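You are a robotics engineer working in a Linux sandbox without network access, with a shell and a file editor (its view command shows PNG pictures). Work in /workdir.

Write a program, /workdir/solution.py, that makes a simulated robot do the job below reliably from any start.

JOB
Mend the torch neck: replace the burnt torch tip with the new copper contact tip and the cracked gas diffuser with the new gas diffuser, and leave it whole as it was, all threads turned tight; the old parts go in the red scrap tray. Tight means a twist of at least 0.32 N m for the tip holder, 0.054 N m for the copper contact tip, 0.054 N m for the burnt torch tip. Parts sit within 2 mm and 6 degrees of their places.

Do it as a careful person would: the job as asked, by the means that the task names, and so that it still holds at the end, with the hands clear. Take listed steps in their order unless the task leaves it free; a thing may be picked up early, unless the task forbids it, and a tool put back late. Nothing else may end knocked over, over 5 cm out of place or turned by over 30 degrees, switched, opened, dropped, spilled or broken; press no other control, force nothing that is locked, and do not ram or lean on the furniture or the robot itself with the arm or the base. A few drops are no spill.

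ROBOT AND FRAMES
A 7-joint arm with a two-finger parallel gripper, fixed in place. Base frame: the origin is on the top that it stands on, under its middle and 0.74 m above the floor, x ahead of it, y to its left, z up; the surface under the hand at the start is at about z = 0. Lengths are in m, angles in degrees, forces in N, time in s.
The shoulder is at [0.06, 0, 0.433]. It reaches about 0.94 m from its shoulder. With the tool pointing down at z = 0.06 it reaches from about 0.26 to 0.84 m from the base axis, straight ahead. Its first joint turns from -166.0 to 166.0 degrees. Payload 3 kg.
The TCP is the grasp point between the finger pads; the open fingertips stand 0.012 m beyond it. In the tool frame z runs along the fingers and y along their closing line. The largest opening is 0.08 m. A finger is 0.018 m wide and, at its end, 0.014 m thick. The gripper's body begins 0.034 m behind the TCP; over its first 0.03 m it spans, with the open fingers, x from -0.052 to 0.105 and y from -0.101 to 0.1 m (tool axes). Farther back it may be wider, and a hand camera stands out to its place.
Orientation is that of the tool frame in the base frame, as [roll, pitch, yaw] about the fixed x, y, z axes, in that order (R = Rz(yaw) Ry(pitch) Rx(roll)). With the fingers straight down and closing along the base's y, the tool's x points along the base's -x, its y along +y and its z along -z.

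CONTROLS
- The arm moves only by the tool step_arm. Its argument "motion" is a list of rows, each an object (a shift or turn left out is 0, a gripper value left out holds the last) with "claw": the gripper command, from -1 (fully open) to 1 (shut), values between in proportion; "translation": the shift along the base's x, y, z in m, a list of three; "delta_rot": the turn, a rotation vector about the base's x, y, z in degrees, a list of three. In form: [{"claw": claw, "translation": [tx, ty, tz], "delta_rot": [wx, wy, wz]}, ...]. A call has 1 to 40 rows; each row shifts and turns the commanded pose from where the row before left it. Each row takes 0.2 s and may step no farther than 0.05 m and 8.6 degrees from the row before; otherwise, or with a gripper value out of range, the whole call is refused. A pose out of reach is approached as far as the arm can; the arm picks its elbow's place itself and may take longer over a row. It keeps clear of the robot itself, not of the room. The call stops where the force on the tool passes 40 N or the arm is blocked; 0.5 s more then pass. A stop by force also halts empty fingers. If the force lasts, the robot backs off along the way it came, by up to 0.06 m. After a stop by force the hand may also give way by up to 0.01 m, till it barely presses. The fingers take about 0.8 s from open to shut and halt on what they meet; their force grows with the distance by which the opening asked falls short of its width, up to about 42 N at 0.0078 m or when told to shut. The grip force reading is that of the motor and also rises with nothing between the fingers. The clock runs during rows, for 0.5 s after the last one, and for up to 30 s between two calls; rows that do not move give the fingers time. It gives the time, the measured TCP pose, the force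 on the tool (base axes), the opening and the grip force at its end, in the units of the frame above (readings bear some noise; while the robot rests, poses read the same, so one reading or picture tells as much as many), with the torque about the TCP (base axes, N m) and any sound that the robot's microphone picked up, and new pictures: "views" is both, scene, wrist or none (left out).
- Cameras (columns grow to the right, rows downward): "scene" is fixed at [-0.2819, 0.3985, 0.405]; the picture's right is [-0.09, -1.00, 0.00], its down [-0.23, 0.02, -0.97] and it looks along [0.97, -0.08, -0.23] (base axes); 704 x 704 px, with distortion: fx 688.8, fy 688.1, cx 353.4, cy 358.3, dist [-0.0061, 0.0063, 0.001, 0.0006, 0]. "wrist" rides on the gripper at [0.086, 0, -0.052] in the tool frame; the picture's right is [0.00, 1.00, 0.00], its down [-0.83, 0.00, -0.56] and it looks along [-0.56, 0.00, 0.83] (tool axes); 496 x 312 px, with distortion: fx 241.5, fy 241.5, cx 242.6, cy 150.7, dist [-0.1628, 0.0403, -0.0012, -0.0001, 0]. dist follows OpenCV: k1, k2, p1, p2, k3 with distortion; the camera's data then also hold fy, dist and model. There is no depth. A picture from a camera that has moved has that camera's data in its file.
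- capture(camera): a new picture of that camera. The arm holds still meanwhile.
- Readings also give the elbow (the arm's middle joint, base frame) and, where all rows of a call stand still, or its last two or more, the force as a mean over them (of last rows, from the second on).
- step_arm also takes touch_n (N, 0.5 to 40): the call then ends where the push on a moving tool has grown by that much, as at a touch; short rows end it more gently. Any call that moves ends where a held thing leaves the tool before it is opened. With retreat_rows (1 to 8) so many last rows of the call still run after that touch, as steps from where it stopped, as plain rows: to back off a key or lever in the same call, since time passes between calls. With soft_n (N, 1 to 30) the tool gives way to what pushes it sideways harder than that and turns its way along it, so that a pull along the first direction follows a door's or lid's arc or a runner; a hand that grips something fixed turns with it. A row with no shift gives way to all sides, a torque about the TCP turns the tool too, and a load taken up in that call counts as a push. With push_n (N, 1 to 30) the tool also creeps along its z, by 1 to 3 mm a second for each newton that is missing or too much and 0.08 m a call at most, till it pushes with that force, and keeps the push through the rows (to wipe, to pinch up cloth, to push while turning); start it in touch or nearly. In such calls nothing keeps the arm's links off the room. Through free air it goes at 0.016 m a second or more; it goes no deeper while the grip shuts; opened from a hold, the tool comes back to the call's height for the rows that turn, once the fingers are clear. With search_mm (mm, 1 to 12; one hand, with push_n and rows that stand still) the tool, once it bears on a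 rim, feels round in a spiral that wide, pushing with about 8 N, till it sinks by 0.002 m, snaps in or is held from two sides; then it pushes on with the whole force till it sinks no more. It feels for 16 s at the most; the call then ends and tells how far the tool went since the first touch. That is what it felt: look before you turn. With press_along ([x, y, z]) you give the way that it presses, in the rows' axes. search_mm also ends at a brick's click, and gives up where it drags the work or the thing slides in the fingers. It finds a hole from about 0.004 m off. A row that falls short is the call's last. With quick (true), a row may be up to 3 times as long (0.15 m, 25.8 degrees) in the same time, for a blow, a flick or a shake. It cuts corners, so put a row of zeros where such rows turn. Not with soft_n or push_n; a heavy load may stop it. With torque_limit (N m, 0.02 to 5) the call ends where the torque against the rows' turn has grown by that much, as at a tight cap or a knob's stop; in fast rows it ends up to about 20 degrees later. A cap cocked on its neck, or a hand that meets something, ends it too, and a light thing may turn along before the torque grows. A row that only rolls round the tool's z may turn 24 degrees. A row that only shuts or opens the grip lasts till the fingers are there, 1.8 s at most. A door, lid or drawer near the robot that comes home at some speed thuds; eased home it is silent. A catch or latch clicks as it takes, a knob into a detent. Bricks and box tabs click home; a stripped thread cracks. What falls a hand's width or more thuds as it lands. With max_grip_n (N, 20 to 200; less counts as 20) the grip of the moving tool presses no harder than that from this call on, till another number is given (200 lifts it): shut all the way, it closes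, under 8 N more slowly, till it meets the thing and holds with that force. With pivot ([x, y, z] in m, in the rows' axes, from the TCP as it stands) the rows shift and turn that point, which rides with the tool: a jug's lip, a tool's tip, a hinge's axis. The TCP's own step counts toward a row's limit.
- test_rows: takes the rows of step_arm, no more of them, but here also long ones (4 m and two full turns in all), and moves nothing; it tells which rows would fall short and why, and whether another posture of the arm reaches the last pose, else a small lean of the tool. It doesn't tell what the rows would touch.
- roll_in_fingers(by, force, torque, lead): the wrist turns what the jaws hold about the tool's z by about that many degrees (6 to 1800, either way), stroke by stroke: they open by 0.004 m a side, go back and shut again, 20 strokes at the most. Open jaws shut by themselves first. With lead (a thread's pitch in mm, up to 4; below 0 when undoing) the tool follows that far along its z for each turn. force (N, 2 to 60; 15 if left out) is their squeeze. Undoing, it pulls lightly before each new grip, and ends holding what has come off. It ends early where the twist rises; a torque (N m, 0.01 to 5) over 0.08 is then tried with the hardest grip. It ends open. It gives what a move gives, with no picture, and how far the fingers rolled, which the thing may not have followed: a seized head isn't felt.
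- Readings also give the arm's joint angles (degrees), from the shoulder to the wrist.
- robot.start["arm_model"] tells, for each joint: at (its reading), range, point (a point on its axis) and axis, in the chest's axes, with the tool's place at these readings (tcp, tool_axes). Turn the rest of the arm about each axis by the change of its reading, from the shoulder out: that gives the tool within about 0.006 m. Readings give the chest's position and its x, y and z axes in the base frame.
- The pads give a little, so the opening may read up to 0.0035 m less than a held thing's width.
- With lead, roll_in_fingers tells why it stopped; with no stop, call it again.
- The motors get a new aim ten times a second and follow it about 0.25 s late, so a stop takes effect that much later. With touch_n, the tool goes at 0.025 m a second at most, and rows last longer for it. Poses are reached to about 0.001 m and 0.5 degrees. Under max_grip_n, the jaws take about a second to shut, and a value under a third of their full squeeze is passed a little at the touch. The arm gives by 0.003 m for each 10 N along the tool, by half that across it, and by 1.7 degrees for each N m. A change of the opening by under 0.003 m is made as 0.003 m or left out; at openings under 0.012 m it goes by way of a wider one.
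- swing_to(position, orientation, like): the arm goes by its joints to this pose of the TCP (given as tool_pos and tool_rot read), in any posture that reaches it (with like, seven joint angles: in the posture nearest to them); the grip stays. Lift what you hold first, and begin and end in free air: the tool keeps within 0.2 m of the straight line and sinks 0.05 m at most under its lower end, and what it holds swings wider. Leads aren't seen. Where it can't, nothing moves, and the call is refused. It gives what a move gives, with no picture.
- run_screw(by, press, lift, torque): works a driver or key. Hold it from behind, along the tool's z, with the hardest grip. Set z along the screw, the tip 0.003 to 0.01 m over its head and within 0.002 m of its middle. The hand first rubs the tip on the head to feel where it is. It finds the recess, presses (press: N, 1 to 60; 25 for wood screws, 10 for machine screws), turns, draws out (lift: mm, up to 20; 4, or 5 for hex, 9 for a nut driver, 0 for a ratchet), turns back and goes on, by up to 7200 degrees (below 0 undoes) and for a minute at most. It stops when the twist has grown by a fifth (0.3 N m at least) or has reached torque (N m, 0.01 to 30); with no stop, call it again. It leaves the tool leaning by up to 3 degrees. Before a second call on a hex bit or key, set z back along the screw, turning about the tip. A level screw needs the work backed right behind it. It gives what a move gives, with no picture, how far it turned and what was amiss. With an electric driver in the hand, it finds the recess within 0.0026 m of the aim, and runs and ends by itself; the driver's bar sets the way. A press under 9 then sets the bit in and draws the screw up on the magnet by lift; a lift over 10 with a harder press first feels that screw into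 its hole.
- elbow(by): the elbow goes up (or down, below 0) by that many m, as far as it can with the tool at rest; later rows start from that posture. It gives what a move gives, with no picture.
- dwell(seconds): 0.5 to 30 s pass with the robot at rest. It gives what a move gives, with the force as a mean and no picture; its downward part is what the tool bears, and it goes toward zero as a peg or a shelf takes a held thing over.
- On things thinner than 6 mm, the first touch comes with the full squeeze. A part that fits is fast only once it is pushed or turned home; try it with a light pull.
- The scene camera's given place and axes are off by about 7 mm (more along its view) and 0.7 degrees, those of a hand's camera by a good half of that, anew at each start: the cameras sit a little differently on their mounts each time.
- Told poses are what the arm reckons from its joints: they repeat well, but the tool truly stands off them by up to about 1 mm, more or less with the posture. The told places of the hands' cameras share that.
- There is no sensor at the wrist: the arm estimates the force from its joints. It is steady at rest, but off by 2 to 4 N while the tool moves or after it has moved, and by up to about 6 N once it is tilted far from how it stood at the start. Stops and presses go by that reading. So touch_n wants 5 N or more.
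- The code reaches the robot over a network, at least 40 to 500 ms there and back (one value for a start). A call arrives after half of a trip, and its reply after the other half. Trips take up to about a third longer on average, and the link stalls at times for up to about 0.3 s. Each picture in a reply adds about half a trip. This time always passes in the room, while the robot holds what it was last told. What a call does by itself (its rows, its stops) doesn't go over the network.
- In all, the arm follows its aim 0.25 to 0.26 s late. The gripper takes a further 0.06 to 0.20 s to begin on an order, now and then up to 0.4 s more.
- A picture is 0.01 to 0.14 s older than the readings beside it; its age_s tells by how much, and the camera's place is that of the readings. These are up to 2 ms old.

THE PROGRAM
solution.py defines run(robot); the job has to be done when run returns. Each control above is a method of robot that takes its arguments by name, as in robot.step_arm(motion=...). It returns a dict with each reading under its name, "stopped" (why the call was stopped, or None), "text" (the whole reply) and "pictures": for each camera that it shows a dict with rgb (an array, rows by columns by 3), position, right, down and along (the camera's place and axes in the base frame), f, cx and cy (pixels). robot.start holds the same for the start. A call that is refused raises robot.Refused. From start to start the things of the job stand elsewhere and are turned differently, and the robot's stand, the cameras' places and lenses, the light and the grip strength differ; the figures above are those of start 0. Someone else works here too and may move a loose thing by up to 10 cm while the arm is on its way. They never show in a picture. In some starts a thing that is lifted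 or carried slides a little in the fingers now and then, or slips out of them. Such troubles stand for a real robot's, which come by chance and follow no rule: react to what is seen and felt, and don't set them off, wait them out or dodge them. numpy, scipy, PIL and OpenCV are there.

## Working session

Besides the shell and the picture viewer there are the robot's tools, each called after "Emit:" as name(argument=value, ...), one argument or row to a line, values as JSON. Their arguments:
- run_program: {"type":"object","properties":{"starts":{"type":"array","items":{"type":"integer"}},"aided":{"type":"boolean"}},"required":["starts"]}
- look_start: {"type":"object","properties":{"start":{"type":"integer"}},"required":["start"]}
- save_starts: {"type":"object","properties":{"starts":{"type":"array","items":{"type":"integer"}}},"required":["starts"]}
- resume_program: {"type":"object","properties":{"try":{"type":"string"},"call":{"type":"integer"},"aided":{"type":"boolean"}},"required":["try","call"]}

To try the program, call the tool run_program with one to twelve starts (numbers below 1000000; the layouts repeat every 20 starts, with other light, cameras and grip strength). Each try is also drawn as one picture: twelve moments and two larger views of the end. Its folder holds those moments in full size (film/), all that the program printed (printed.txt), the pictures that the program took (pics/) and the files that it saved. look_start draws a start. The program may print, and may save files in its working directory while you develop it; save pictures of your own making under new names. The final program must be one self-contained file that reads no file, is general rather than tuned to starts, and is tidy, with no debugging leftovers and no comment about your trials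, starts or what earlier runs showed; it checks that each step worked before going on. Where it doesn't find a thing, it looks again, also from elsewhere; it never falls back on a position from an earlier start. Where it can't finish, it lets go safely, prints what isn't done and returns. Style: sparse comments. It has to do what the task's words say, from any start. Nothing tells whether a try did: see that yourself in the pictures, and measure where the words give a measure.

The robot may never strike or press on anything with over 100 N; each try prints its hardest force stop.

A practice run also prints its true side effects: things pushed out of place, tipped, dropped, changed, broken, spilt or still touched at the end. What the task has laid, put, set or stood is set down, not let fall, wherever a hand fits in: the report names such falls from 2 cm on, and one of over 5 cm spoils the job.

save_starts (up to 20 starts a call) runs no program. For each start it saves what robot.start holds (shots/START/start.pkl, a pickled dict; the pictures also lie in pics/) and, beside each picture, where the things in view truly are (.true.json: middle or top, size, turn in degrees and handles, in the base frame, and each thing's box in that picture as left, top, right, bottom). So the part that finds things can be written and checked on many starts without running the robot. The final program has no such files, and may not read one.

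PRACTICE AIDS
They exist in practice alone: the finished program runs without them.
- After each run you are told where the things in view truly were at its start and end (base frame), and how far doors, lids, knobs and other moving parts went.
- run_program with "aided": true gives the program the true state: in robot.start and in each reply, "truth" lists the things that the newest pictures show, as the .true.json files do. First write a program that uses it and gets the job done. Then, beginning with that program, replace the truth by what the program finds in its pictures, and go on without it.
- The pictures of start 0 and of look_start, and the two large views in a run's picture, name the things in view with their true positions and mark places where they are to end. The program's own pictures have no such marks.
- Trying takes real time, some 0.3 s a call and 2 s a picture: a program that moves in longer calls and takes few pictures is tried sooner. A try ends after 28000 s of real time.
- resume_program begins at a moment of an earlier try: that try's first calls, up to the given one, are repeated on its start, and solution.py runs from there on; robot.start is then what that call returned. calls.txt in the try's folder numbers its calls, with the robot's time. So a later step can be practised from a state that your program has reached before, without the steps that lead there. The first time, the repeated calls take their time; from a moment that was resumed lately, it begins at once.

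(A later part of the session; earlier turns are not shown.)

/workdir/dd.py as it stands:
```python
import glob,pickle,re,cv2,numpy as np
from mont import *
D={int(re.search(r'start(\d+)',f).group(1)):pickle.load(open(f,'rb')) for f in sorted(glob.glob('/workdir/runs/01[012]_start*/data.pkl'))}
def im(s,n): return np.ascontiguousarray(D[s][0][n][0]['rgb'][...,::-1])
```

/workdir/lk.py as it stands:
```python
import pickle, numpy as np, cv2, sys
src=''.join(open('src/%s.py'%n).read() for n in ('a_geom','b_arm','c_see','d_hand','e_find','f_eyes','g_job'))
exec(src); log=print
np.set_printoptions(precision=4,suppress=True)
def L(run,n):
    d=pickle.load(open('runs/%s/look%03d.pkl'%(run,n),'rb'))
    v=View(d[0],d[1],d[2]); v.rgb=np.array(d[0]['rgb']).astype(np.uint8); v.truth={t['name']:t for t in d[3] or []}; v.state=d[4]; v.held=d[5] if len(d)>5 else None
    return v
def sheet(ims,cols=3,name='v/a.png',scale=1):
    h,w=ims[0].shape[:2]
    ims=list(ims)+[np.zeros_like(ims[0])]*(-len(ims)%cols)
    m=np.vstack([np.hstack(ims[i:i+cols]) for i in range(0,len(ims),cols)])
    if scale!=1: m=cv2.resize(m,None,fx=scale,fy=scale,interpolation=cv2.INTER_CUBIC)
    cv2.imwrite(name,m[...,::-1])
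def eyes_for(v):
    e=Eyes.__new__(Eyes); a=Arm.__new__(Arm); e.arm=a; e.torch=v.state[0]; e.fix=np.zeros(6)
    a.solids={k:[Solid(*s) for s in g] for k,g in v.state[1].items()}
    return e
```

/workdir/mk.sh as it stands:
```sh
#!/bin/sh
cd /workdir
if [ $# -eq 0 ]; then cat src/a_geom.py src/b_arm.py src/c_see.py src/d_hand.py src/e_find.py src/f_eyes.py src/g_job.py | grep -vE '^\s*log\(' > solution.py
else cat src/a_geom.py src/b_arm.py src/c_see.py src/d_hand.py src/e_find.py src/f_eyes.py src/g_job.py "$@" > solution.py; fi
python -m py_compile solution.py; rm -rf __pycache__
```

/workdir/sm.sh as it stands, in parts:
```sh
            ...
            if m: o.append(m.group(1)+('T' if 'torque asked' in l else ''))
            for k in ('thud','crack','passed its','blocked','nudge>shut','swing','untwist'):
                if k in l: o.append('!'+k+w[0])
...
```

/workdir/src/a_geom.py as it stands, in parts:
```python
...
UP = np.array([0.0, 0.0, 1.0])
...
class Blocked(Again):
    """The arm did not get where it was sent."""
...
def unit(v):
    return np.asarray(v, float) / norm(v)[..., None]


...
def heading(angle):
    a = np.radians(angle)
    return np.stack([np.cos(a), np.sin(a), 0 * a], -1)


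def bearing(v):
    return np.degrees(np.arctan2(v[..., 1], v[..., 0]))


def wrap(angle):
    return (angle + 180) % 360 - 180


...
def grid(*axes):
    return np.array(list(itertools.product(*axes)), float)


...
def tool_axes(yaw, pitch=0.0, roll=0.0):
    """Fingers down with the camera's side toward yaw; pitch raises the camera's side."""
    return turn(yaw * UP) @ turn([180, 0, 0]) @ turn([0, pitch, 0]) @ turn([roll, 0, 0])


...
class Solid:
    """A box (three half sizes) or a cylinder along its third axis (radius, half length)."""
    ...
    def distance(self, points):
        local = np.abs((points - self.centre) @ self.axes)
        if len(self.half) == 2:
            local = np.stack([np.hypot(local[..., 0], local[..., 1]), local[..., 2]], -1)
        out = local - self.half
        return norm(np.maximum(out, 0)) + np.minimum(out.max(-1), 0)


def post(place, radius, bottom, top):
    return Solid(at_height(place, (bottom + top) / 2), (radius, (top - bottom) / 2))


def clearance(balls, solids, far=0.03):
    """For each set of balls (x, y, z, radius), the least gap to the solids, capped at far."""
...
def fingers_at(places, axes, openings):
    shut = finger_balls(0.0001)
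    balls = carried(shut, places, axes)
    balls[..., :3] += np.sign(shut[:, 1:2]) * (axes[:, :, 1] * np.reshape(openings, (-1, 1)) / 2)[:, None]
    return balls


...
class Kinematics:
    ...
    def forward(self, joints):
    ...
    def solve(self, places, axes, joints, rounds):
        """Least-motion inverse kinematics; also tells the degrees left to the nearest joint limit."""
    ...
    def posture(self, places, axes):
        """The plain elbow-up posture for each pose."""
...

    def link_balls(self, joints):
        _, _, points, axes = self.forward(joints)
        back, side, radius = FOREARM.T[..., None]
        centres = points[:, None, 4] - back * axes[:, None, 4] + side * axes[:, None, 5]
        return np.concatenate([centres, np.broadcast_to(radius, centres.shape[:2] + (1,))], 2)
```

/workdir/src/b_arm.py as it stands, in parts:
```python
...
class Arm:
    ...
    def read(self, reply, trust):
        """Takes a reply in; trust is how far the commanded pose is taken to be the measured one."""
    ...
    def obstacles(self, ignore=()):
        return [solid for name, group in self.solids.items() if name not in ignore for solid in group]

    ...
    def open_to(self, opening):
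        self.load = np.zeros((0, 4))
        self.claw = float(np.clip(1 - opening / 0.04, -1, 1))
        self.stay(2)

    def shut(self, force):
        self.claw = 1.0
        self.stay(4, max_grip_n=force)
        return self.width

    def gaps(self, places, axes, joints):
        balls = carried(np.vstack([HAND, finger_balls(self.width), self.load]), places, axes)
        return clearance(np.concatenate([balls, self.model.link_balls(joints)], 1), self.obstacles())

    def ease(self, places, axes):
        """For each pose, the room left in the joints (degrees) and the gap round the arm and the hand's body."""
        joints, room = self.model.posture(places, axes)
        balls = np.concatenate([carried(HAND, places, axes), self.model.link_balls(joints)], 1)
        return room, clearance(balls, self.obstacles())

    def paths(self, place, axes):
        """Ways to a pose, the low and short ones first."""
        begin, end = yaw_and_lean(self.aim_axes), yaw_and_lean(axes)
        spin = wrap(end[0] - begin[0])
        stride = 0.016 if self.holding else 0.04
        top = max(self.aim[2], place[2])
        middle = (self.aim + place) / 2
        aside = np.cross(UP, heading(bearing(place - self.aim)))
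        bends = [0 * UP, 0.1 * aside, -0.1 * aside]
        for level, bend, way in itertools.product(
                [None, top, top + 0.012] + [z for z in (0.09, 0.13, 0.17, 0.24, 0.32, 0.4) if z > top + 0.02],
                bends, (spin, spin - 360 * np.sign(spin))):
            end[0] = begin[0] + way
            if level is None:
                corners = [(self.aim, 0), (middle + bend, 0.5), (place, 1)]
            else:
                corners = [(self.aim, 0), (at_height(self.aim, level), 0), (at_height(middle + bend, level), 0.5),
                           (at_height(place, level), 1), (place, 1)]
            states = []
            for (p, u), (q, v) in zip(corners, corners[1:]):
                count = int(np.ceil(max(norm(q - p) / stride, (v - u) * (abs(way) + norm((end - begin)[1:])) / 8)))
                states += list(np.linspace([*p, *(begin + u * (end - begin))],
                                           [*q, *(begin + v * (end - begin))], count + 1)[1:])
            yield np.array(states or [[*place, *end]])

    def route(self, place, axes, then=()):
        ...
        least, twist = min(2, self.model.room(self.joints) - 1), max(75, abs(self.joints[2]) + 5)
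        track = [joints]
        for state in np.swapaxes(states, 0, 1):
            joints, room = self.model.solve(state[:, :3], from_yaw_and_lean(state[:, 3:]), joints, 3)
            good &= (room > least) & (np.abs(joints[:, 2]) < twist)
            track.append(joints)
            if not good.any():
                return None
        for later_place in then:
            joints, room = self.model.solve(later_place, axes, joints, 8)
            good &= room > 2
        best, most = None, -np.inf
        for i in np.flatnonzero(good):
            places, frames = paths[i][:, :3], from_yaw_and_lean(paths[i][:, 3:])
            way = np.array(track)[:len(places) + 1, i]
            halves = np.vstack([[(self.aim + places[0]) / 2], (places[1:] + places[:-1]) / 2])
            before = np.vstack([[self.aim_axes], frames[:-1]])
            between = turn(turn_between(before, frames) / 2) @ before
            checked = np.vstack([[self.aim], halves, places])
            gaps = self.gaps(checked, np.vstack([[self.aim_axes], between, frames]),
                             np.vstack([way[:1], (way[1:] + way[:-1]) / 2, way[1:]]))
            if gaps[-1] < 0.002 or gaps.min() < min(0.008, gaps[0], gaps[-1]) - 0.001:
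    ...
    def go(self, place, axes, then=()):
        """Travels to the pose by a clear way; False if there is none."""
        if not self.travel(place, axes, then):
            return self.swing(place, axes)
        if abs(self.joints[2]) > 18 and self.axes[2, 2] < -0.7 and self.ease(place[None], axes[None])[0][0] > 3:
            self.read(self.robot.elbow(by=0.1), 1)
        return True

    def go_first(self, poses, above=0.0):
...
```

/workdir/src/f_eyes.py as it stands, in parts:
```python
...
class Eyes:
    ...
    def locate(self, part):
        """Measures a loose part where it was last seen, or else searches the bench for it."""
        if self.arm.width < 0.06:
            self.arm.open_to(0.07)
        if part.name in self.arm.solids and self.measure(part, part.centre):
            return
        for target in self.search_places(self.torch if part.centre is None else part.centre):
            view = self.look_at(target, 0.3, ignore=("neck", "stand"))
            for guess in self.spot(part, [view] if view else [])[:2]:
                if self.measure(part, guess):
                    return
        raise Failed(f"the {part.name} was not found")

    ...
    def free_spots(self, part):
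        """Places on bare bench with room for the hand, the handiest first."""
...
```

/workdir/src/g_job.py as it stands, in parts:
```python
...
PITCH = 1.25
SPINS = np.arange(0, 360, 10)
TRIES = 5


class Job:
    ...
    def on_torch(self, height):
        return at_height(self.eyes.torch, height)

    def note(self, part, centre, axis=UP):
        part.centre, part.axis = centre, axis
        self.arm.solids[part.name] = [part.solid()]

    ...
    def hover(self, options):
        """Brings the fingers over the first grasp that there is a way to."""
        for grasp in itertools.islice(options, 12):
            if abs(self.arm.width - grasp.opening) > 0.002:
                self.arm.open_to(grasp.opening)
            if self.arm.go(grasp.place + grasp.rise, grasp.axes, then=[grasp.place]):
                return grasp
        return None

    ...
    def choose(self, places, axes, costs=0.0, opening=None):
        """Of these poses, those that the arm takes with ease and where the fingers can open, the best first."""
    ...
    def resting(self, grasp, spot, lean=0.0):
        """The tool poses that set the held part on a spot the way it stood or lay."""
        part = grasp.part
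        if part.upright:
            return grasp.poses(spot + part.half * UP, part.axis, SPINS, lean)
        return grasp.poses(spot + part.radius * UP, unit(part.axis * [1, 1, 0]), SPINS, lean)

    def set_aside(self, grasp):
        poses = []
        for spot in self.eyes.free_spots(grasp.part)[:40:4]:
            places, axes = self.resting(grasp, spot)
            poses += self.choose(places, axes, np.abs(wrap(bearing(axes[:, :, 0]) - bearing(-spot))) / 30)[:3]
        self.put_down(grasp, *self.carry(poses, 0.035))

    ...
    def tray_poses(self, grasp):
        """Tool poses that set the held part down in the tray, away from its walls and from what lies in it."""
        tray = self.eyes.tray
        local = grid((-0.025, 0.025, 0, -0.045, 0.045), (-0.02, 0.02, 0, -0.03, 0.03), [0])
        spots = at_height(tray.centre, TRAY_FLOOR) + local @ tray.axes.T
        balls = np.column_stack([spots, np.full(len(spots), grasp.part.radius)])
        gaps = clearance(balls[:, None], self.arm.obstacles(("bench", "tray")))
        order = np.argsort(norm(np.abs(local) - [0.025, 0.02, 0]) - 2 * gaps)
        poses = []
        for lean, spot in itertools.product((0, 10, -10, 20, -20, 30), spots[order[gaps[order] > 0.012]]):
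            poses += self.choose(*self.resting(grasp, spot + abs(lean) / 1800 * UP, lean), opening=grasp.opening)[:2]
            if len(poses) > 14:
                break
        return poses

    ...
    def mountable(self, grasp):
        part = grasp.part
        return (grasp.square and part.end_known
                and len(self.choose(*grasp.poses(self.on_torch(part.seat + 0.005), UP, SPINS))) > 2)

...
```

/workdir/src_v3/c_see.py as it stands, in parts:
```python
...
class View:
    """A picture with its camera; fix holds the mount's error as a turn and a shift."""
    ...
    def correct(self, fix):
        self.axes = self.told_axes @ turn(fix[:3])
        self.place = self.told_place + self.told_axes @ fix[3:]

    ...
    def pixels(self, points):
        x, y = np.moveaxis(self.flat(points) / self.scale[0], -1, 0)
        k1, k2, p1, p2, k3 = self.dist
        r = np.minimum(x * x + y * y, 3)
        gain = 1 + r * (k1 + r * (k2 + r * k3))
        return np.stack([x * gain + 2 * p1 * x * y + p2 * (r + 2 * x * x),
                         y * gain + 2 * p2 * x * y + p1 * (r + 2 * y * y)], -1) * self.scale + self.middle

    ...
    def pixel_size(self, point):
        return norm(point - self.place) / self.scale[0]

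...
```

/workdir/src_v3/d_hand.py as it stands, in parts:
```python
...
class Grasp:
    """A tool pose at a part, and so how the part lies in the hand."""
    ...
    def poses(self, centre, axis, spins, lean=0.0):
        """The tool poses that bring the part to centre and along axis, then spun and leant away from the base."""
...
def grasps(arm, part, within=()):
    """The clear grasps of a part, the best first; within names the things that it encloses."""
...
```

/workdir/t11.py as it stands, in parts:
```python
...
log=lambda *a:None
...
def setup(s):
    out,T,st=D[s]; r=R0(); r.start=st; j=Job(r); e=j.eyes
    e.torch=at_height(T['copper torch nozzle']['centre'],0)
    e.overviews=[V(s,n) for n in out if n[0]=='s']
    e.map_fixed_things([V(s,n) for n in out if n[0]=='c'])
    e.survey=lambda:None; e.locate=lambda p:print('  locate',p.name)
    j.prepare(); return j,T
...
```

View /workdir/runs/025_start58/film.png

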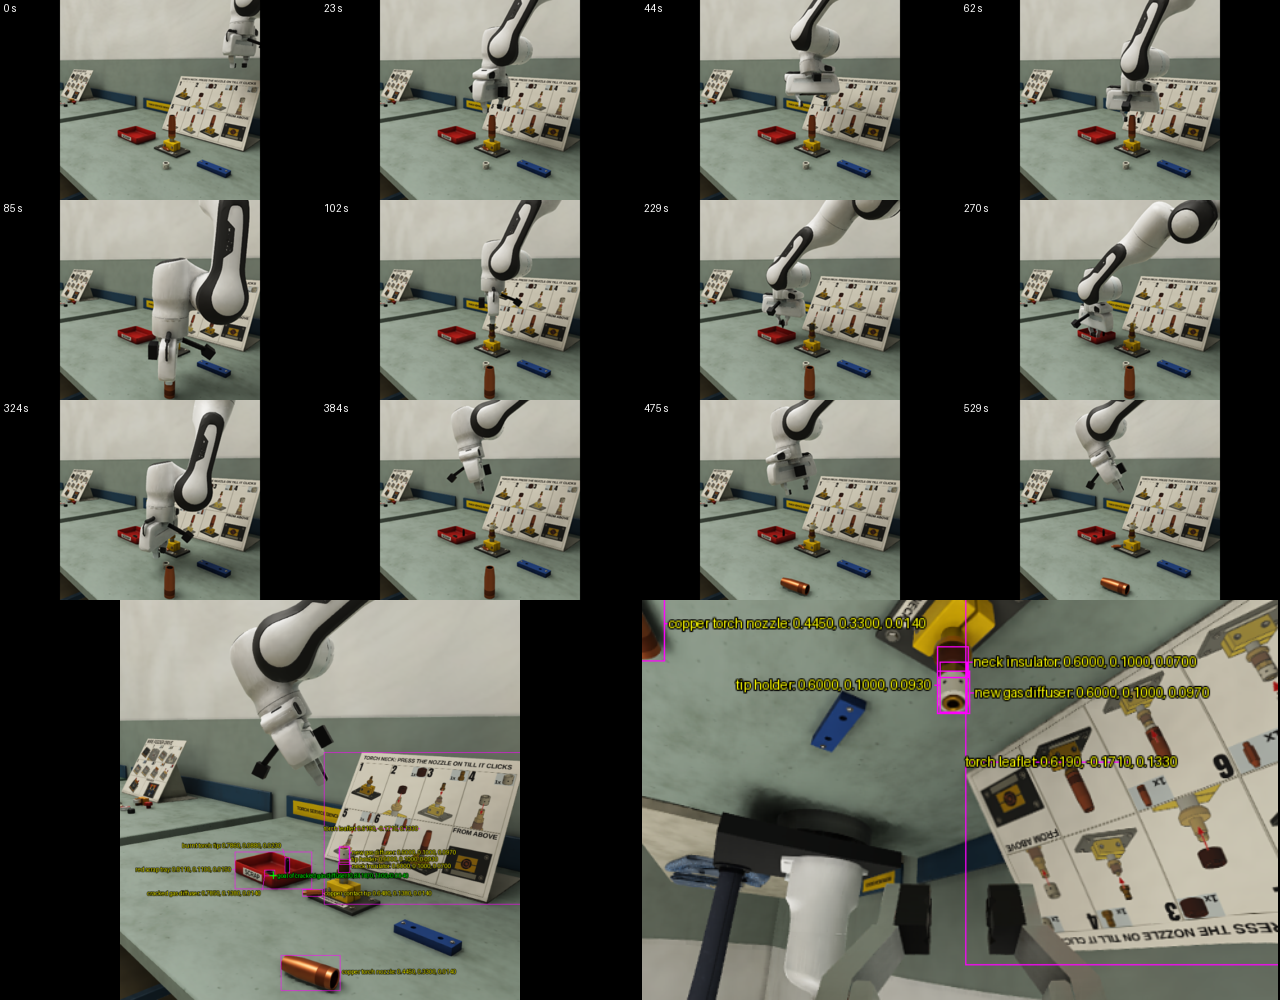

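```bash
cd /workdir && cat t11.py; cat t6.py | head -50; grep -E 'TRUE NOZ|  look [1-6] |survey' runs/025_start58/log.txt | cut -c1-150; ls runs/025_start58 | head -50 | tr '\n' ' '; sed -n '145,153p' runs/025_start58/calls.txt | cut -c1-300
```

```text
from lk import *
from dd import D
FIX=pickle.load(open('fix.pkl','rb'))
log=lambda *a:None
import lk; lk.log=log
class R0: pass
def V(s,n):
    pic,p,R,w,_=D[s][0][n]; return View(pic,FIX[s][0],hand=(p,R,w))
def setup(s):
    out,T,st=D[s]; r=R0(); r.start=st; j=Job(r); e=j.eyes
    e.torch=at_height(T['copper torch nozzle']['centre'],0)
    e.overviews=[V(s,n) for n in out if n[0]=='s']
    e.map_fixed_things([V(s,n) for n in out if n[0]=='c'])
    e.survey=lambda:None; e.locate=lambda p:print('  locate',p.name)
    j.prepare(); return j,T
if __name__=='__main__':
  for s in sorted(D):
    j,T=setup(s); e=j.eyes; o=[]
    for p,n in ((j.new_tip,'copper contact tip'),(j.new_diffuser,'new gas diffuser')):
        o.append(None if p.centre is None else int(1000*norm((p.centre-T[n]['centre'])[:2])))
    fs=e.free_spots(j.nozzle)
    d=[int(1000*norm(fs[:40,:2]-np.array(T[n]['centre'])[:2]).min()) for n in ('copper contact tip','new gas diffuser')]
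    cnt=[]
    for p in (j.old_tip,j.old_diffuser):
        g=Grasp(p,p.centre+p.hold*UP,tool_axes(0),2*p.radius+.014); j.arm.solids.pop(p.name); ps=j.tray_poses(g); cnt.append((len(ps),int(np.degrees(np.arccos(min(1,-ps[0][1][2,2])))) if ps else None))
        if ps: j.note(p,ps[0][0]+ps[0][1]@g.offset); cnt.append(np.round(1000*(p.centre-e.tray.centre)@e.tray.axes)[:2])
    print(s,o,len(fs),d,cnt,'tray r %.2f'%norm(e.tray.centre))
exec(open('t5.py').read().split('for s in sorted(D):')[0])
def setup(s):
    out,T,st=D[s]; N=at_height(T['copper torch nozzle']['centre'],0); yaw=T['copper torch nozzle']['yaw']; A=turn(yaw*UP)
    r=R0(); r.start=st; a=Arm(r)
    vs=[V(s,n) for n in out if n[0] in 'sc']
    a.solids['stand']=find_stand(vs,N)
    a.solids['leaflet']=[find_leaflet(vs[:3],N)]; a.solids['tray']=[find_box(vs[:3],'red',(.075,.055,.015),N)]; a.solids['rack']=[find_box(vs[:3],'blue',(.053,.015,.008),N)]
    a.solids['neck']=[post(N,.011,.04,.108)]
    t=T['copper contact tip']; p=Part('tip','copper',TIP_SHAPE,.119,.007); p.centre=np.array(t['centre']); p.centre[2]-=.0004
    p.axis=heading(t['yaw']+(0 if s in (1,15) else 180))
    if s==15: p.axis=p.axis*np.cos(.44)-UP*np.sin(.44)
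    return a,p,N,A
if __name__=='__main__':
  for s in (1,3,4,18):
    a,p,N,A=setup(s); print('start',s,'local',(p.centre-N)@A*1000,wrap(bearing(p.axis)-bearing(A[:,0])))
    for yo in (0,90,180,270):
        o=[]
        for pitch in (-30,-15,0,15,30,45):
            X=tool_axes(bearing(p.axis)+yo,pitch); P=p.centre-X@[-pitch/7000,0,.009]; j,room=a.model.posture(P[None],X[None])
            w=.011 if yo%180==0 else .038
            g=[clearance(b,a.obstacles(('bench',)))[0]*1000 for b in (carried(finger_balls(w+.005),P[None],X[None]),carried(HAND,P[None],X[None]),a.model.link_balls(j))]
            o.append('%4.0f f%3.0f h%3.0f l%3.0f'%(room[0],*g))
        print(yo,' |'.join(o))
     TRUE NOZ [0.6, 0.1, 0.101] yaw 180.0 tilt 0
  .1 work>prepare>survey>move t 1.1 [0.4661, -0.1343, 0.3608] [-180, 0, 180] F [1.9, -1.0, -0.4] w 0.08
  look 1 [23, -45, -15, 165, -13, 59, 12]
  look 2 [75, -15, -65, 141, -24, 36, -162]
  .7 survey>look_down>go>travel t 13.6 [0.6572, 0.108, 0.3596] [180, -30, 10] F [2.6, -1.5, -0.2] w 0.08
  .8 repare>survey>look_down>go t 14.6 [0.6582, 0.1078, 0.3596] [-180, -30, 10] F [2.5, -2.0, 0.0] w 0.08 out of reach, approached as far as the arm c
  look 3 [61, 11, -48, 132, 28, 12, -201]
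  .10 >survey>look_down>go>swing t 17.4 [0.7564, 0.1256, 0.36] [-180, -40, 10] F [0.9, -2.8, 0.5] w 0.08
  look 4 [10, 22, 1, 117, -1, 1, -179]
  .12 survey>calibrate>go>travel t 21.4 [0.6061, 0.0476, 0.25] [-180, 0, 10] F [1.5, -0.7, 0.2] w 0.08
  look 5 [2, 16, 3, 128, -1, 37, -184]
  .14 survey>calibrate>go>travel t 23.4 [0.5991, 0.0973, 0.1702] [180, 0, 10] F [0.7, -2.6, 1.4] w 0.08
  look 6 [8, 26, 2, 127, -2, 27, -178]
  .16 survey>calibrate>go>travel t 27.1 [0.5992, 0.0975, 0.1701] [180, 0, -81] F [0.1, -1.2, -0.7] w 0.08
  .18 survey>calibrate>go>travel t 29.2 [0.648, 0.1051, 0.2501] [180, 0, -81] F [0.4, -0.6, -0.1] w 0.08
  .20 survey>calibrate>go>travel t 32.5 [0.5911, 0.0857, 0.1776] [-180, 20, -126] F [2.0, -1.4, 1.1] w 0.08
  .22 survey>calibrate>go>travel t 35.8 [0.5995, 0.0975, 0.1704] [-180, 0, -171] F [1.2, -2.2, 0.2] w 0.08
  .23 repare>survey>calibrate>go t 37.0 [0.5994, 0.0973, 0.1701] [-180, 0, -171] F [1.0, -4.0, -1.6] w 0.08 out of reach, approached as far as the arm
  .25 survey>calibrate>go>travel t 39.1 [0.6283, 0.1633, 0.2402] [180, 0, -171] F [1.1, -1.8, 1.3] w 0.08
  .26 repare>survey>calibrate>go t 40.5 [0.6287, 0.1627, 0.2402] [180, 0, -171] F [0.6, -0.8, 0.9] w 0.08 out of reach, approached as far as the arm c
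  .28 survey>calibrate>go>travel t 43.7 [0.5907, 0.1044, 0.1896] [-180, -25, 144] F [0.8, -1.6, 1.0] w 0.08
  .30 survey>calibrate>go>travel t 47.0 [0.5391, 0.0882, 0.2405] [180, 0, 99] F [1.9, -0.1, -1.7] w 0.08
  .31 repare>survey>calibrate>go t 48.0 [0.5393, 0.088, 0.2404] [180, 0, 99] F [1.8, -0.2, -1.8] w 0.08 out of reach, approached as far as the arm can
  .33 survey>calibrate>go>travel t 50.2 [0.5989, 0.097, 0.1692] [-180, 0, 99] F [-0.9, 0.1, 0.0] w 0.08
 > survey [0.5996 0.0998 0.    ] [-0.0422  0.0163 -0.1741 -0.0019  0.0002 -0.0039] 78.3s
     TRUE NOZ [0.6, 0.099, 0.111] yaw -180.0 tilt 0 inhand err [ 0.1 -0.3  0.7]
     TRUE NOZ [0.6, 0.1, 0.197] yaw -180.0 tilt 0 inhand err [ 0.7 -0.2  0.2]
     TRUE NOZ [0.4, 0.32, 0.074] yaw -80.0 tilt 0 inhand err [0.5 0.7 0.8]
     TRUE NOZ [0.399, 0.319, 0.05] yaw -80.0 tilt 1 inhand err [0.9 0.4 0.8]
     TRUE NOZ [0.399, 0.319, 0.039] yaw -80.0 tilt 0 inhand err [0.9 0.2 0.3]
     TRUE NOZ [0.4, 0.319, 0.039] yaw -80.0 tilt 0
     TRUE NOZ [0.445, 0.33, 0.014] yaw -75.0 tilt 90
calls.txt film film.png log.txt look001.pkl look002.pkl look003.pkl look004.pkl look005.pkl look006.pkl look007.pkl look008.pkl look009.pkl look010.pkl look011.pkl look012.pkl look013.pkl look014.pkl look015.pkl look016.pkl look017.pkl look018.pkl look019.pkl look020.pkl look021.pkl look022.pkl look023.pkl look024.pkl look025.pkl look026.pkl look027.pkl look028.pkl look029.pkl pics printed.txt solution.py 145 387.7 s capture
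146 394.5 s step_arm
147 428.4 s step_arm
148 430.6 s elbow
149 431.9 s step_arm
150 432.8 s step_arm
151 434.8 s step_arm
152 438.9 s step_arm
153 440.2 s step_arm
```

```bash
cd /workdir && cat > solution.py <<'E'
import pickle
def run(robot):
    s=robot.start
    print(s['tool_pos'],s['tool_rot'],s['joint angles'],s['elbow'])
    r=robot.capture(camera='scene')
    pickle.dump(r['pictures'],open('p.pkl','wb'))
E
```

```text
(no output)
```

Emit:
resume_program(
  try="025_start58",
  call=151,
  aided=true,
)

```text
start 58: the program ran to its end; ended at 435 s after 1 calls; force stops 0; side effects: tn nozzle is still touched; picture: runs/026_start58/film.png
truly, at the start (base frame, m): new gas diffuser middle [0.512, 0.219, 0.01], turned -11.0 degrees; copper contact tip middle [0.606, 0.127, 0.014], turned 171.0 degrees; copper torch nozzle middle [0.6, 0.1, 0.101], turned 180.0 degrees; scrap top [0.81, 0.11, 0.004], turned 180.0 degrees; torch leaflet middle [0.619, -0.171, 0.133], turned -176.0 degrees
truly, at the end (base frame, m): neck insulator middle [0.6, 0.1, 0.07], turned 180.0 degrees; new gas diffuser middle [0.6, 0.1, 0.097], turned -11.0 degrees; tip holder middle [0.6, 0.1, 0.093], turned -180.0 degrees; copper contact tip middle [0.606, 0.127, 0.014], turned 171.0 degrees; copper torch nozzle middle [0.4, 0.319, 0.039], turned -80.0 degrees; burnt torch tip middle [0.786, 0.088, 0.023], turned -130.0 degrees; cracked gas diffuser middle [0.785, 0.138, 0.014], turned 155.0 degrees; scrap top [0.811, 0.11, 0.004], turned -180.0 degrees; red scrap tray middle [0.811, 0.11, 0.015], turned -180.0 degrees; torch leaflet middle [0.619, -0.171, 0.133], turned -176.0 degrees
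[0.5614, 0.138, 0.0261] [-179.4, -38.5, -28.6] [53.0, 61.9, -17.1, 124.1, 54.5, -27.1, -158.9] [0.269, 0.2382, 0.512]
```

```bash
cd /workdir && cat > t18.py <<'E'
from t11 import *
import t11
j,T=setup(18); a=j.arm; e=j.eyes
q=np.array([[53.0, 61.9, -17.1, 124.1, 54.5, -27.1, -158.9]])
tcp,tool,pts,ax=a.model.forward(q); print(tcp,pts[0],sep='\n')
print(a.model.link_balls(q)[0])
noz=post([.4,.319,0],.0135,0,.078)
b=a.model.link_balls(q)[0]; print(noz.distance(b[:,:3])-b[:,3])
P=np.array([0.5614, 0.138, 0.0261]);X=Rotation.from_euler('xyz',[-179.4, -38.5, -28.6],degrees=True).as_matrix()
qq,room=a.model.posture(P[None],X[None]); print(qq,room); b=a.model.link_balls(qq)[0]; print(noz.distance(b[:,:3])-b[:,3])
print('axis6',ax[0,5],'axis5',ax[0,4])
d=pickle.load(open('runs/026_start58/p.pkl','rb'))['scene']; v=View(d); im=np.array(d['rgb']).copy()
for c in a.model.link_balls(q)[0]:
    cv2.circle(im,tuple(v.pixels(c[:3]).astype(int)),int(c[3]/v.pixel_size(c[:3])),(255,0,0),1)
sheet([im],1)
E
python t18.py
```

```text
[[0.5611 0.1376 0.0254]]
[[ 0.0599 -0.0002  0.433 ]
 [ 0.0599 -0.0002  0.433 ]
 [ 0.2277  0.2225  0.5819]
 [ 0.2694  0.2375  0.5123]
 [ 0.3755  0.2004  0.136 ]
 [ 0.3755  0.2004  0.136 ]
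 [ 0.5059  0.1666  0.1036]]
[[0.3736 0.1909 0.1381 0.056 ]
 [0.3843 0.2435 0.1262 0.062 ]
 [0.392  0.2817 0.1174 0.052 ]
 [0.386  0.2939 0.1656 0.045 ]
 [0.3789 0.3013 0.2148 0.045 ]
 [0.3722 0.3015 0.2554 0.045 ]
 [0.3634 0.2922 0.2983 0.056 ]
 [0.3489 0.2541 0.3477 0.062 ]
 [0.3404 0.2711 0.415  0.062 ]]
[ 0.0758  0.0178 -0.0055  0.0439  0.0925  0.1335  0.1666  0.2164  0.2808]
[[  70.3902   68.1913  -40.1372  131.8433    3.976   -20.0786 -100.4765]] [12.9214]
[0.1554 0.1107 0.0986 0.107  0.1257 0.1513 0.1751 0.2227 0.2744]
axis6 [ 0.1939  0.9565 -0.2179] axis5 [ 0.1211 -0.2438 -0.9622]
```

View /workdir/v/a.png

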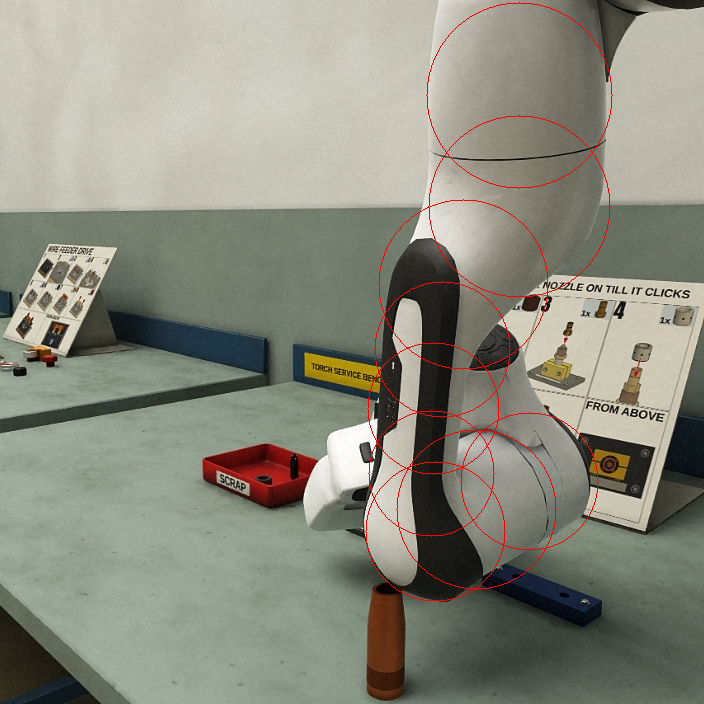

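```bash
cd /workdir && grep -l "leant" runs/*/log.txt; cat > t19.py <<'E'
from t11 import *
j,T=setup(18); a=j.arm; e=j.eyes
v=L('025_start58',29); e.torch=v.state[0]; a.solids={k:[Solid(*s) for s in g] for k,g in v.state[1].items()}
e.overviews=[L('025_start58',n) for n in (2,3,4)]
for o in e.overviews: o.correct(np.array([-0.0422,0.0163,-0.1741,-0.0019,0.0002,-0.0039]))
p=j.new_tip; p.centre=np.array([0.6291,0.1271,0.0137]); p.axis=unit([-0.9833,0.1819,0.])
X=tool_axes(-140,-30); print(Rotation.from_matrix(X).as_euler('xyz',degrees=True))
X=Rotation.from_euler('xyz',[180,30,39.5],degrees=True).as_matrix()
g=Grasp(p,np.array([0.6364,0.1263,0.0237]),X,.057); print(g.offset,g.along)
a.solids.pop(p.name)
fs=e.free_spots(p); print(len(fs),fs[:40:4])
for spot in fs[:12:4]:
    P,A=j.resting(g,spot); r,gp=a.ease(P,A); print(P[0],r.round(0),gp.round(3))
E
python t19.py
```

```text
runs/016_start7/log.txt
runs/025_start58/log.txt
[-180.   30. -140.]
[ 0.0006 -0.0053  0.0112] [-0.5569 -0.7658  0.3215]
147 [[0.5396 0.2798 0.    ]
 [0.5596 0.2998 0.    ]
 [0.5396 0.2998 0.    ]
 [0.5996 0.2598 0.    ]
 [0.6596 0.2798 0.    ]
 [0.6396 0.2998 0.    ]
 [0.6396 0.3198 0.    ]
 [0.6596 0.3198 0.    ]
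 [0.6196 0.2398 0.    ]
 [0.6596 0.2398 0.    ]]
[0.5469 0.279  0.0157] [ 23.  16.  10.   3. -29. -23. -18. -12.  -5.   2.  10.  20.  26.  19.
  12.   6.   2.  -0.   1.   4.   9.  16.  24.  32.  40.  42.  43.  44.
  44.  43.  42.  42.  41.  40.  36.  29.] [ 0.002  0.002  0.002  0.002  0.002  0.002  0.002  0.002  0.002  0.002
  0.002  0.002 -0.005 -0.006  0.002  0.002  0.002  0.002  0.002  0.002
  0.002  0.002  0.002  0.002  0.002  0.002  0.002  0.002  0.002  0.002
  0.002  0.002  0.002  0.002  0.002  0.002]
[0.5669 0.299  0.0157] [ 23.  16.   9.   3. -28. -22. -16. -10.  -4.   3.  11.  20.  30.  22.
  16.  10.   6.   4.   4.   8.  13.  19.  26.  34.  39.  40.  41.  41.
  41.  40.  39.  38.  37.  36.  36.  30.] [0.002 0.002 0.002 0.002 0.002 0.002 0.002 0.002 0.002 0.002 0.002 0.002
 0.002 0.002 0.002 0.002 0.002 0.002 0.002 0.002 0.002 0.002 0.002 0.002
 0.002 0.002 0.002 0.002 0.002 0.002 0.002 0.002 0.002 0.002 0.002 0.002]
[0.5469 0.299  0.0157] [ 24.  17.  10.   4. -30. -24. -18. -12.  -6.   1.   9.  19.  29.  21.
  14.   8.   4.   2.   2.   5.  10.  16.  23.  31.  40.  41.  42.  43.
  43.  42.  41.  41.  40.  39.  37.  30.] [ 0.002  0.002  0.002  0.002  0.002  0.002  0.002  0.002  0.002  0.002
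  0.002  0.002  0.002 -0.01  -0.011  0.002  0.002  0.002  0.002  0.001
  0.002  0.002  0.002  0.002  0.002  0.002  0.002  0.002  0.002  0.002
  0.002  0.002  0.002  0.002  0.002  0.002]
```

```bash
cd /workdir && grep -B3 -A3 "leant" runs/016_start7/log.txt | cut -c1-200 | head -14; python - <<'E'
def sub(f,a,b):
    s=open('src/'+f).read(); assert s.count(a)==1,(f,a,s.count(a)); open('src/'+f,'w').write(s.replace(a,b))
sub('a_geom.py','''    def link_balls(self, joints):
''','''    def elbow_rise(self, joints):
        """The postures that the arm passes as its elbow rises with the tool at rest."""
        tcp, tool, points, _ = self.forward(joints[None])
        track, height = [joints], points[0, 3, 2]
        for _ in range(40):
            options, room = self.solve(tcp, tool, track[-1] + np.outer((-8, 8), np.eye(7)[2]), 4)
            heights = np.where(room > 0, self.forward(options)[2][:, 3, 2], 0)
            if heights.max() <= height:
                break
            track, height = track + [options[heights.argmax()]], heights.max()
        return np.array(track)

    def link_balls(self, joints):
''')
sub('b_arm.py','''    def shut(self, force):
''','''    def spread(self, opening):
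        """Sets the opening of the empty fingers, after rising to where there is room for that."""
        widths = np.linspace(self.width, opening, 8)
        for place in self.place + np.outer((0, 0.02, 0.05, 0.1, 0.2), UP):
            sweep = fingers_at(np.tile(place, (8, 1)), np.tile(self.axes, (8, 1, 1)), widths)
            if clearance(sweep, self.obstacles()).min() > 0.005 and (place[2] == self.place[2] or self.go(place, self.axes)):
                return self.open_to(opening)
        raise Blocked("there was no room to open the fingers")

    def shut(self, force):
''')
sub('b_arm.py','''    def paths(self, place, axes):
''','''    def can_go_on(self, joints, axes, places):
        """For each posture, whether the forearm is clear, and stays clear and in reach on through the places."""
        good = clearance(self.model.link_balls(joints), self.obstacles()) > 0.005
        for place in places:
            joints, room = self.model.solve(place, axes, joints, 8)
            good &= (room > 2) & (clearance(self.model.link_balls(joints), self.obstacles()) > 0.005)
        return good

    def paths(self, place, axes):
''')
sub('b_arm.py','''        for later_place in then:
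            joints, room = self.model.solve(later_place, axes, joints, 8)
            good &= room > 2
        best, most = None, -np.inf
        for i in np.flatnonzero(good):
''','''        best, most = None, -np.inf
        for i in np.flatnonzero(good & self.can_go_on(joints, axes, then)):
''')
sub('b_arm.py','''        if abs(self.joints[2]) > 18 and self.axes[2, 2] < -0.7 and self.ease(place[None], axes[None])[0][0] > 3:
            self.read(self.robot.elbow(by=0.1), 1)
        return True
''','''        if abs(self.joints[2]) > 18 and self.axes[2, 2] < -0.7:
            postures = self.model.elbow_rise(self.joints)
            if len(postures) > 1 and self.can_go_on(postures, axes, then).all():
                self.read(self.robot.elbow(by=0.1), 1)
                log("elbow", postures[0], postures[-1], self.joints)
        return self.can_go_on(self.joints[None], axes, then)[0]
''')
sub('f_eyes.py','''            self.arm.open_to(0.07)
''','''            self.arm.spread(0.07)
''')
sub('g_job.py','''                self.arm.open_to(grasp.opening)
            if self.arm.go(grasp.place + grasp.rise''','''                self.arm.spread(grasp.opening)
            if self.arm.go(grasp.place + grasp.rise''')
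sub('g_job.py','''        for spot in self.eyes.free_spots(grasp.part)[:40:4]:
            places, axes = self.resting(grasp, spot)
            poses += self.choose(places, axes, np.abs(wrap(bearing(axes[:, :, 0]) - bearing(-spot))) / 30)[:3]
''','''        for lean, spot in itertools.product(LEANS, self.eyes.free_spots(grasp.part)[:40:4]):
            places, axes = self.resting(grasp, spot, lean)
            poses += self.choose(places, axes, np.abs(wrap(bearing(axes[:, :, 0]) - bearing(-spot))) / 30)[:3]
            if len(poses) > 14:
                break
''')
sub('g_job.py','''        part = grasp.part
        if part.upright:
            return grasp.poses(spot + part.half * UP''','''        part, spot = grasp.part, spot + abs(lean) / 1800 * UP
        if part.upright:
            return grasp.poses(spot + part.half * UP''')
sub('g_job.py','''        for lean, spot in itertools.product((0, 10, -10, 20, -20, 30), spots[order[gaps[order] > 0.012]]):
            poses += self.choose(*self.resting(grasp, spot + abs(lean) / 1800 * UP, lean), opening=grasp.opening)[:2]
''','''        for lean, spot in itertools.product(LEANS, spots[order[gaps[order] > 0.012]]):
            poses += self.choose(*self.resting(grasp, spot, lean), opening=grasp.opening)[:2]
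''')
sub('g_job.py','''SPINS = np.arange(0, 360, 10)
''','''SPINS = np.arange(0, 360, 10)
LEANS = (0, 10, -10, 20, -20, 30)
''')
E
cat > t20.py <<'E'
from t11 import *
import time
def tip(s):
    j,T=setup(s); a=j.arm; t=T['copper contact tip']; p=j.new_tip
    p.centre=np.array(t['centre']); p.centre[2]-=.0003
    p.axis=heading(t['yaw']+(0 if s in (1,15) else 180))
    if s==15: p.axis=p.axis*np.cos(.44)-UP*np.sin(.44)
    for k in ('nozzle','burnt tip','cracked diffuser'): a.solids.pop(k)
    j.note(j.new_diffuser,j.on_torch(.0965)); j.note(p,p.centre,p.axis); a.width=.07
    return j,p
if __name__=='__main__':
  for s in map(int,sys.argv[1:]):
    j,p=tip(s); t0=time.time(); G=grasps(j.arm,p); t1=time.time()
    print(s,np.round(1000*(p.centre-j.eyes.torch)@j.eyes.bench.axes),len(G),'%.1fs'%(t1-t0),'mountable',any(j.mountable(g) for g in G[:300]))
    for g in G[:3]: print('   off',np.round(1000*g.offset,1),'along',g.along.round(2),'open %.3f'%g.opening,'tilt %.0f'%np.degrees(np.arccos(min(1,-g.axes[2,2]))))
E
python t20.py 1 3 4 6 12 13 15 18
```

```text
 > measure burnt tip False [0.5705 0.1488 0.1436] [0. 0. 1.] end False 48.5s
  .82 scrap>locate>look_at>go t 259.6 [0.6139, 0.0683, 0.1977] [180, 0, -80] F [-0.4, 0.8, 0.4] w 0.0705
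  look 21 [25, 24, -17, 125, 13, 32, -102]
  .84 locate>measure>look_at>go t 265.6 [0.4105, 0.4957, 0.3198] [180, -12, -80] F [0.8, 1.8, 1.1] w 0.0705 the wrist leant on something, up to 63 N hardest press of base, trunk or arm so far: 43 N st
1 [ 48. -15.  14.] 99 3.1s mountable True
   off [ 7.  -1.2  8. ] along [-0.98  0.17  0.  ] open 0.029 tilt 0
   off [4.3 0.  9.5] along [ 0.87  0.   -0.5 ] open 0.025 tilt 30
   off [ 1.4 -0.  11.1] along [ 0.87  0.   -0.5 ] open 0.025 tilt 30
3 [184. 237.   6.] 0 4.0s mountable False
4 [238. 140.   6.] 9 2.8s mountable False
   off [-4.3 -0.   9.5] along [-0.85  0.17 -0.49] open 0.029 tilt 30
   off [-5.7  0.   9.5] along [-0.75  0.17 -0.63] open 0.029 tilt 40
   off [ 1.8 -1.2 13. ] along [-0.85  0.17 -0.49] open 0.031 tilt 30
6 [-20. 101.   6.] 400 4.1s mountable False
   off [ 0. -0.  8.] along [-0. -1. -0.] open 0.052 tilt 0
   off [ 0. -0.  8.] along [-0.87 -0.5  -0.  ] open 0.038 tilt 0
   off [ 0. -0.  8.] along [ 0.17 -0.98 -0.  ] open 0.052 tilt 0
12 [ 71. 118.   6.] 137 3.5s mountable False
   off [ 0. -0.  8.] along [0.87 0.5  0.  ] open 0.038 tilt 0
   off [ 0. -0.  8.] along [0.94 0.34 0.  ] open 0.032 tilt 0
   off [ 0. -0.  8.] along [0.77 0.64 0.  ] open 0.042 tilt 0
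13 [-83.  11.   6.] 72 3.8s mountable False
   off [ 0. -0.  8.] along [0. 1. 0.] open 0.052 tilt 0
   off [ 0. -0.  8.] along [-0.17  0.98  0.  ] open 0.052 tilt 0
   off [ 0.  -7.2  8. ] along [0. 1. 0.] open 0.066 tilt 0
15 [ 68. -31.  11.] 267 4.0s mountable True
   off [-3.   0.   3.6] along [ 0.9  -0.    0.43] open 0.025 tilt 0
   off [-6.5  0.   5. ] along [ 0.9  -0.    0.43] open 0.025 tilt 0
   off [-3.   0.   6.6] along [ 0.9  -0.    0.43] open 0.025 tilt 0
18 [ -6. -27.  14.] 0 1.6s mountable False
```

```bash
cd /workdir && cat > t21.py <<'E'
from t20 import *
j,p=tip(18); a=j.arm
p.centre=np.array([0.6055,0.1261,0.0137]); p.axis=unit([-0.9847,0.1743,0]); j.note(p,p.centre,p.axis)
print(j.eyes.torch,[ (s.centre,s.half,bearing(s.axes[:,0])) for s in a.solids['stand']])
others=a.obstacles(('new tip','bench'))
res=[]
for askew,pitch,x,depth in grid(range(60,301,10),(-20,-10,0,10,15,20,30),(-.006,-.004,-.002,0,.002,.004,.006),(.008,.0095,.0105)):
    if 120<askew<240: continue
    X=tool_axes(bearing(p.axis)+askew,pitch); P=p.centre-X@[x,0,depth]
    f=clearance(fingers_at(P[None],X[None],.046),others)[0]
    if f<0: continue
    f2=clearance(fingers_at(P[None],X[None],.0114),others)[0]
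    r,g=a.ease(P[None],X[None])
    res.append((min(f,f2,g[0]/3),askew,pitch,x,depth,f,f2,r[0],g[0]))
for r in sorted(res,reverse=True)[:14]: print(np.array(r)*[1000,1,1,1000,1000,1000,1000,1,1000])
E
python t21.py; python - <<'E'
import sys; sys.path.insert(0,'/workdir')
from lk import *
ims=[]
for n in (23,24,25):
    v=L('025_start58',n); p=v.pixels(np.array([.606,.127,.014])).astype(int)
    ims.append(cv2.copyMakeBorder(v.rgb,100,100,100,100,cv2.BORDER_CONSTANT)[p[1]+10:p[1]+190,p[0]+10:p[0]+190])
sheet(ims,3,scale=2.2)
E
```

```text
[0.6 0.1 0. ] [(array([0.6  , 0.1  , 0.004]), array([0.06 , 0.04 , 0.004]), np.float64(-0.5)), (array([0.6 , 0.1 , 0.02]), array([0.028, 0.019, 0.02 ]), np.float64(-0.5))]
[ -0.0948 100.      10.       4.      10.5      1.7203   1.8034  49.2943
  -0.2844]
[ -0.211  100.      15.       4.      10.5      0.8865   0.8865  48.3014
  -0.6329]
[ -0.3167 100.      10.       6.      10.5      1.6575   1.6932  49.1997
  -0.9502]
[ -0.4099 100.      10.       4.       9.5      0.9806   0.9806  49.1446
  -1.2297]
[ -0.5058 100.      15.       6.      10.5      0.3688   0.3792  48.1824
  -1.5173]
[-0.5605 90.     15.      6.     10.5     0.0871  0.3688 47.9367 -1.6815]
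[-0.5715 90.     10.      6.     10.5     0.1572  0.704  49.0073 -1.7144]
[ -0.5855 100.      10.       6.       9.5      0.6599   0.7119  49.0503
  -1.7565]
[ -1.8854 100.       0.       6.      10.5      3.8967   3.9364  48.4048
  -5.6563]
[ -1.8854 100.       0.       6.       9.5      3.2      3.2     48.3395
  -5.6563]
[ -1.8854 100.       0.       6.       8.       1.7      1.7     48.2423
  -5.6563]
[-1.9384 90.      0.      6.     10.5     0.3691  0.5845 48.5344 -5.8153]
[-1.9384 90.      0.      6.      9.5     0.3691  0.5845 48.4693 -5.8153]
[-1.9384 90.      0.      6.      8.      0.3691  0.5845 48.3723 -5.8153]
```

View /workdir/v/a.png

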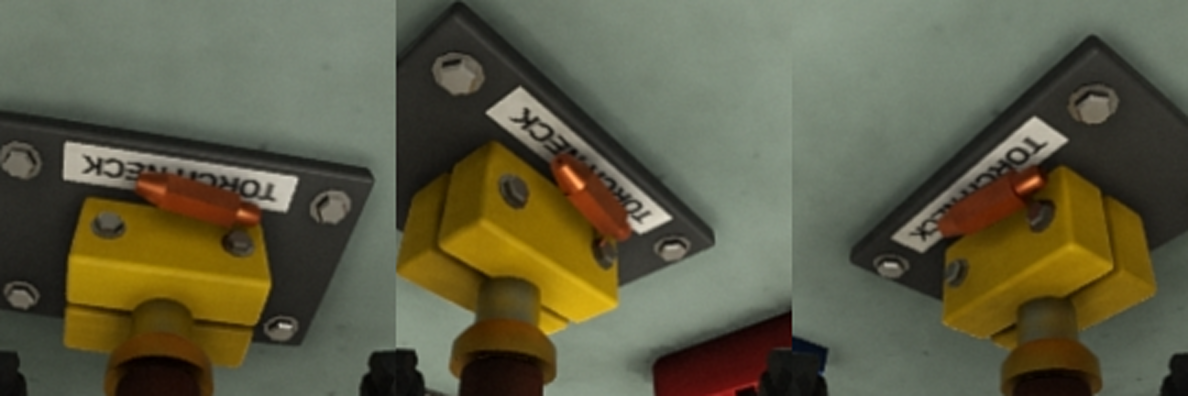

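```bash
cd /workdir && sed -i "s/for k in ('thud','crack',/for k in ('leant','thud','crack',/" sm.sh && ./mk.sh src/dbg.py
```

```text
(no output)
```

Emit:
run_program(
  starts=[58,38,78,64],
  aided=true,
)

```text
start 58: the program ran to its end; ended at 981 s after 326 calls; force stops 0; side effects: none; picture: runs/027_start58/film.png
truly, at the start (base frame, m): new gas diffuser middle [0.512, 0.219, 0.01], turned -11.0 degrees; copper contact tip middle [0.606, 0.127, 0.014], turned 171.0 degrees; copper torch nozzle middle [0.6, 0.1, 0.101], turned 180.0 degrees; scrap top [0.81, 0.11, 0.004], turned 180.0 degrees; torch leaflet middle [0.619, -0.171, 0.133], turned -176.0 degrees
truly, at the end (base frame, m): copper contact tip middle [0.6, 0.1, 0.119], turned 109.0 degrees; copper torch nozzle middle [0.6, 0.1, 0.101], turned -16.0 degrees; burnt torch tip middle [0.786, 0.088, 0.023], turned -129.0 degrees; cracked gas diffuser middle [0.785, 0.139, 0.014], turned 150.0 degrees; scrap top [0.81, 0.11, 0.004], turned 180.0 degrees; torch leaflet middle [0.619, -0.171, 0.133], turned -176.0 degrees; red scrap tray middle [0.81, 0.11, 0.015], turned 180.0 degrees
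The new diffuser slipped from the fingers.
Trying again: the new tip did not go onto the torch.
The nozzle slipped from the fingers.
The torch neck is mended.

start 38: the program ran to its end; ended at 961 s after 288 calls; force stops 0; side effects: none; picture: runs/027_start38/film.png
truly, at the start (base frame, m): new gas diffuser middle [0.512, 0.219, 0.01], turned -11.0 degrees; copper contact tip middle [0.606, 0.127, 0.014], turned 171.0 degrees; copper torch nozzle middle [0.6, 0.1, 0.101], turned 180.0 degrees; scrap top [0.81, 0.11, 0.004], turned 180.0 degrees
truly, at the end (base frame, m): copper contact tip middle [0.6, 0.1, 0.119], turned 101.0 degrees; copper torch nozzle middle [0.601, 0.1, 0.101], turned -81.0 degrees; burnt torch tip middle [0.786, 0.088, 0.023], turned -130.0 degrees; cracked gas diffuser middle [0.786, 0.139, 0.014], turned 150.0 degrees; scrap top [0.81, 0.11, 0.004], turned 180.0 degrees; torch leaflet middle [0.619, -0.171, 0.133], turned -176.0 degrees; red scrap tray middle [0.81, 0.11, 0.015], turned 180.0 degrees
The torch neck is mended.

start 78: the program ran to its end; ended at 755 s after 259 calls; force stops 0; side effects: none; picture: runs/027_start78/film.png
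truly, at the start (base frame, m): new gas diffuser middle [0.512, 0.219, 0.01], turned -11.0 degrees; copper contact tip middle [0.606, 0.127, 0.014], turned 171.0 degrees; copper torch nozzle middle [0.6, 0.1, 0.101], turned 180.0 degrees; scrap top [0.81, 0.11, 0.004], turned 180.0 degrees
truly, at the end (base frame, m): copper contact tip middle [0.6, 0.1, 0.119], turned 159.0 degrees; copper torch nozzle middle [0.601, 0.1, 0.101], turned -88.0 degrees; burnt torch tip middle [0.787, 0.089, 0.023], turned -130.0 degrees; cracked gas diffuser middle [0.788, 0.139, 0.014], turned 150.0 degrees; scrap top [0.811, 0.11, 0.004], turned -180.0 degrees; torch leaflet middle [0.619, -0.171, 0.133], turned -176.0 degrees; red scrap tray middle [0.811, 0.11, 0.015], turned -180.0 degrees
The torch neck is mended.

start 64: the program ran to its end; ended at 754 s after 267 calls; force stops 0; side effects: none; picture: runs/027_start64/film.png
truly, at the start (base frame, m): new gas diffuser middle [0.746, 0.023, 0.01], turned -164.0 degrees; copper contact tip middle [0.792, 0.283, 0.006], turned 98.0 degrees; copper torch nozzle middle [0.55, 0.15, 0.101], turned 0.0 degrees; scrap top [0.34, 0.14, 0.004], turned 0.0 degrees; torch leaflet middle [0.521, 0.352, 0.133], turned 5.0 degrees; red scrap tray middle [0.34, 0.14, 0.015], turned 0.0 degrees
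truly, at the end (base frame, m): copper contact tip middle [0.55, 0.15, 0.119], turned 3.0 degrees; copper torch nozzle middle [0.55, 0.151, 0.101], turned -36.0 degrees; burnt torch tip middle [0.314, 0.122, 0.023], turned -70.0 degrees; cracked gas diffuser middle [0.365, 0.161, 0.014], turned -10.0 degrees; scrap top [0.34, 0.14, 0.004], turned 0.0 degrees; torch leaflet middle [0.521, 0.352, 0.133], turned 5.0 degrees; red scrap tray middle [0.34, 0.14, 0.015], turned 0.0 degrees
The nozzle slipped from the fingers.
The torch neck is mended.
```

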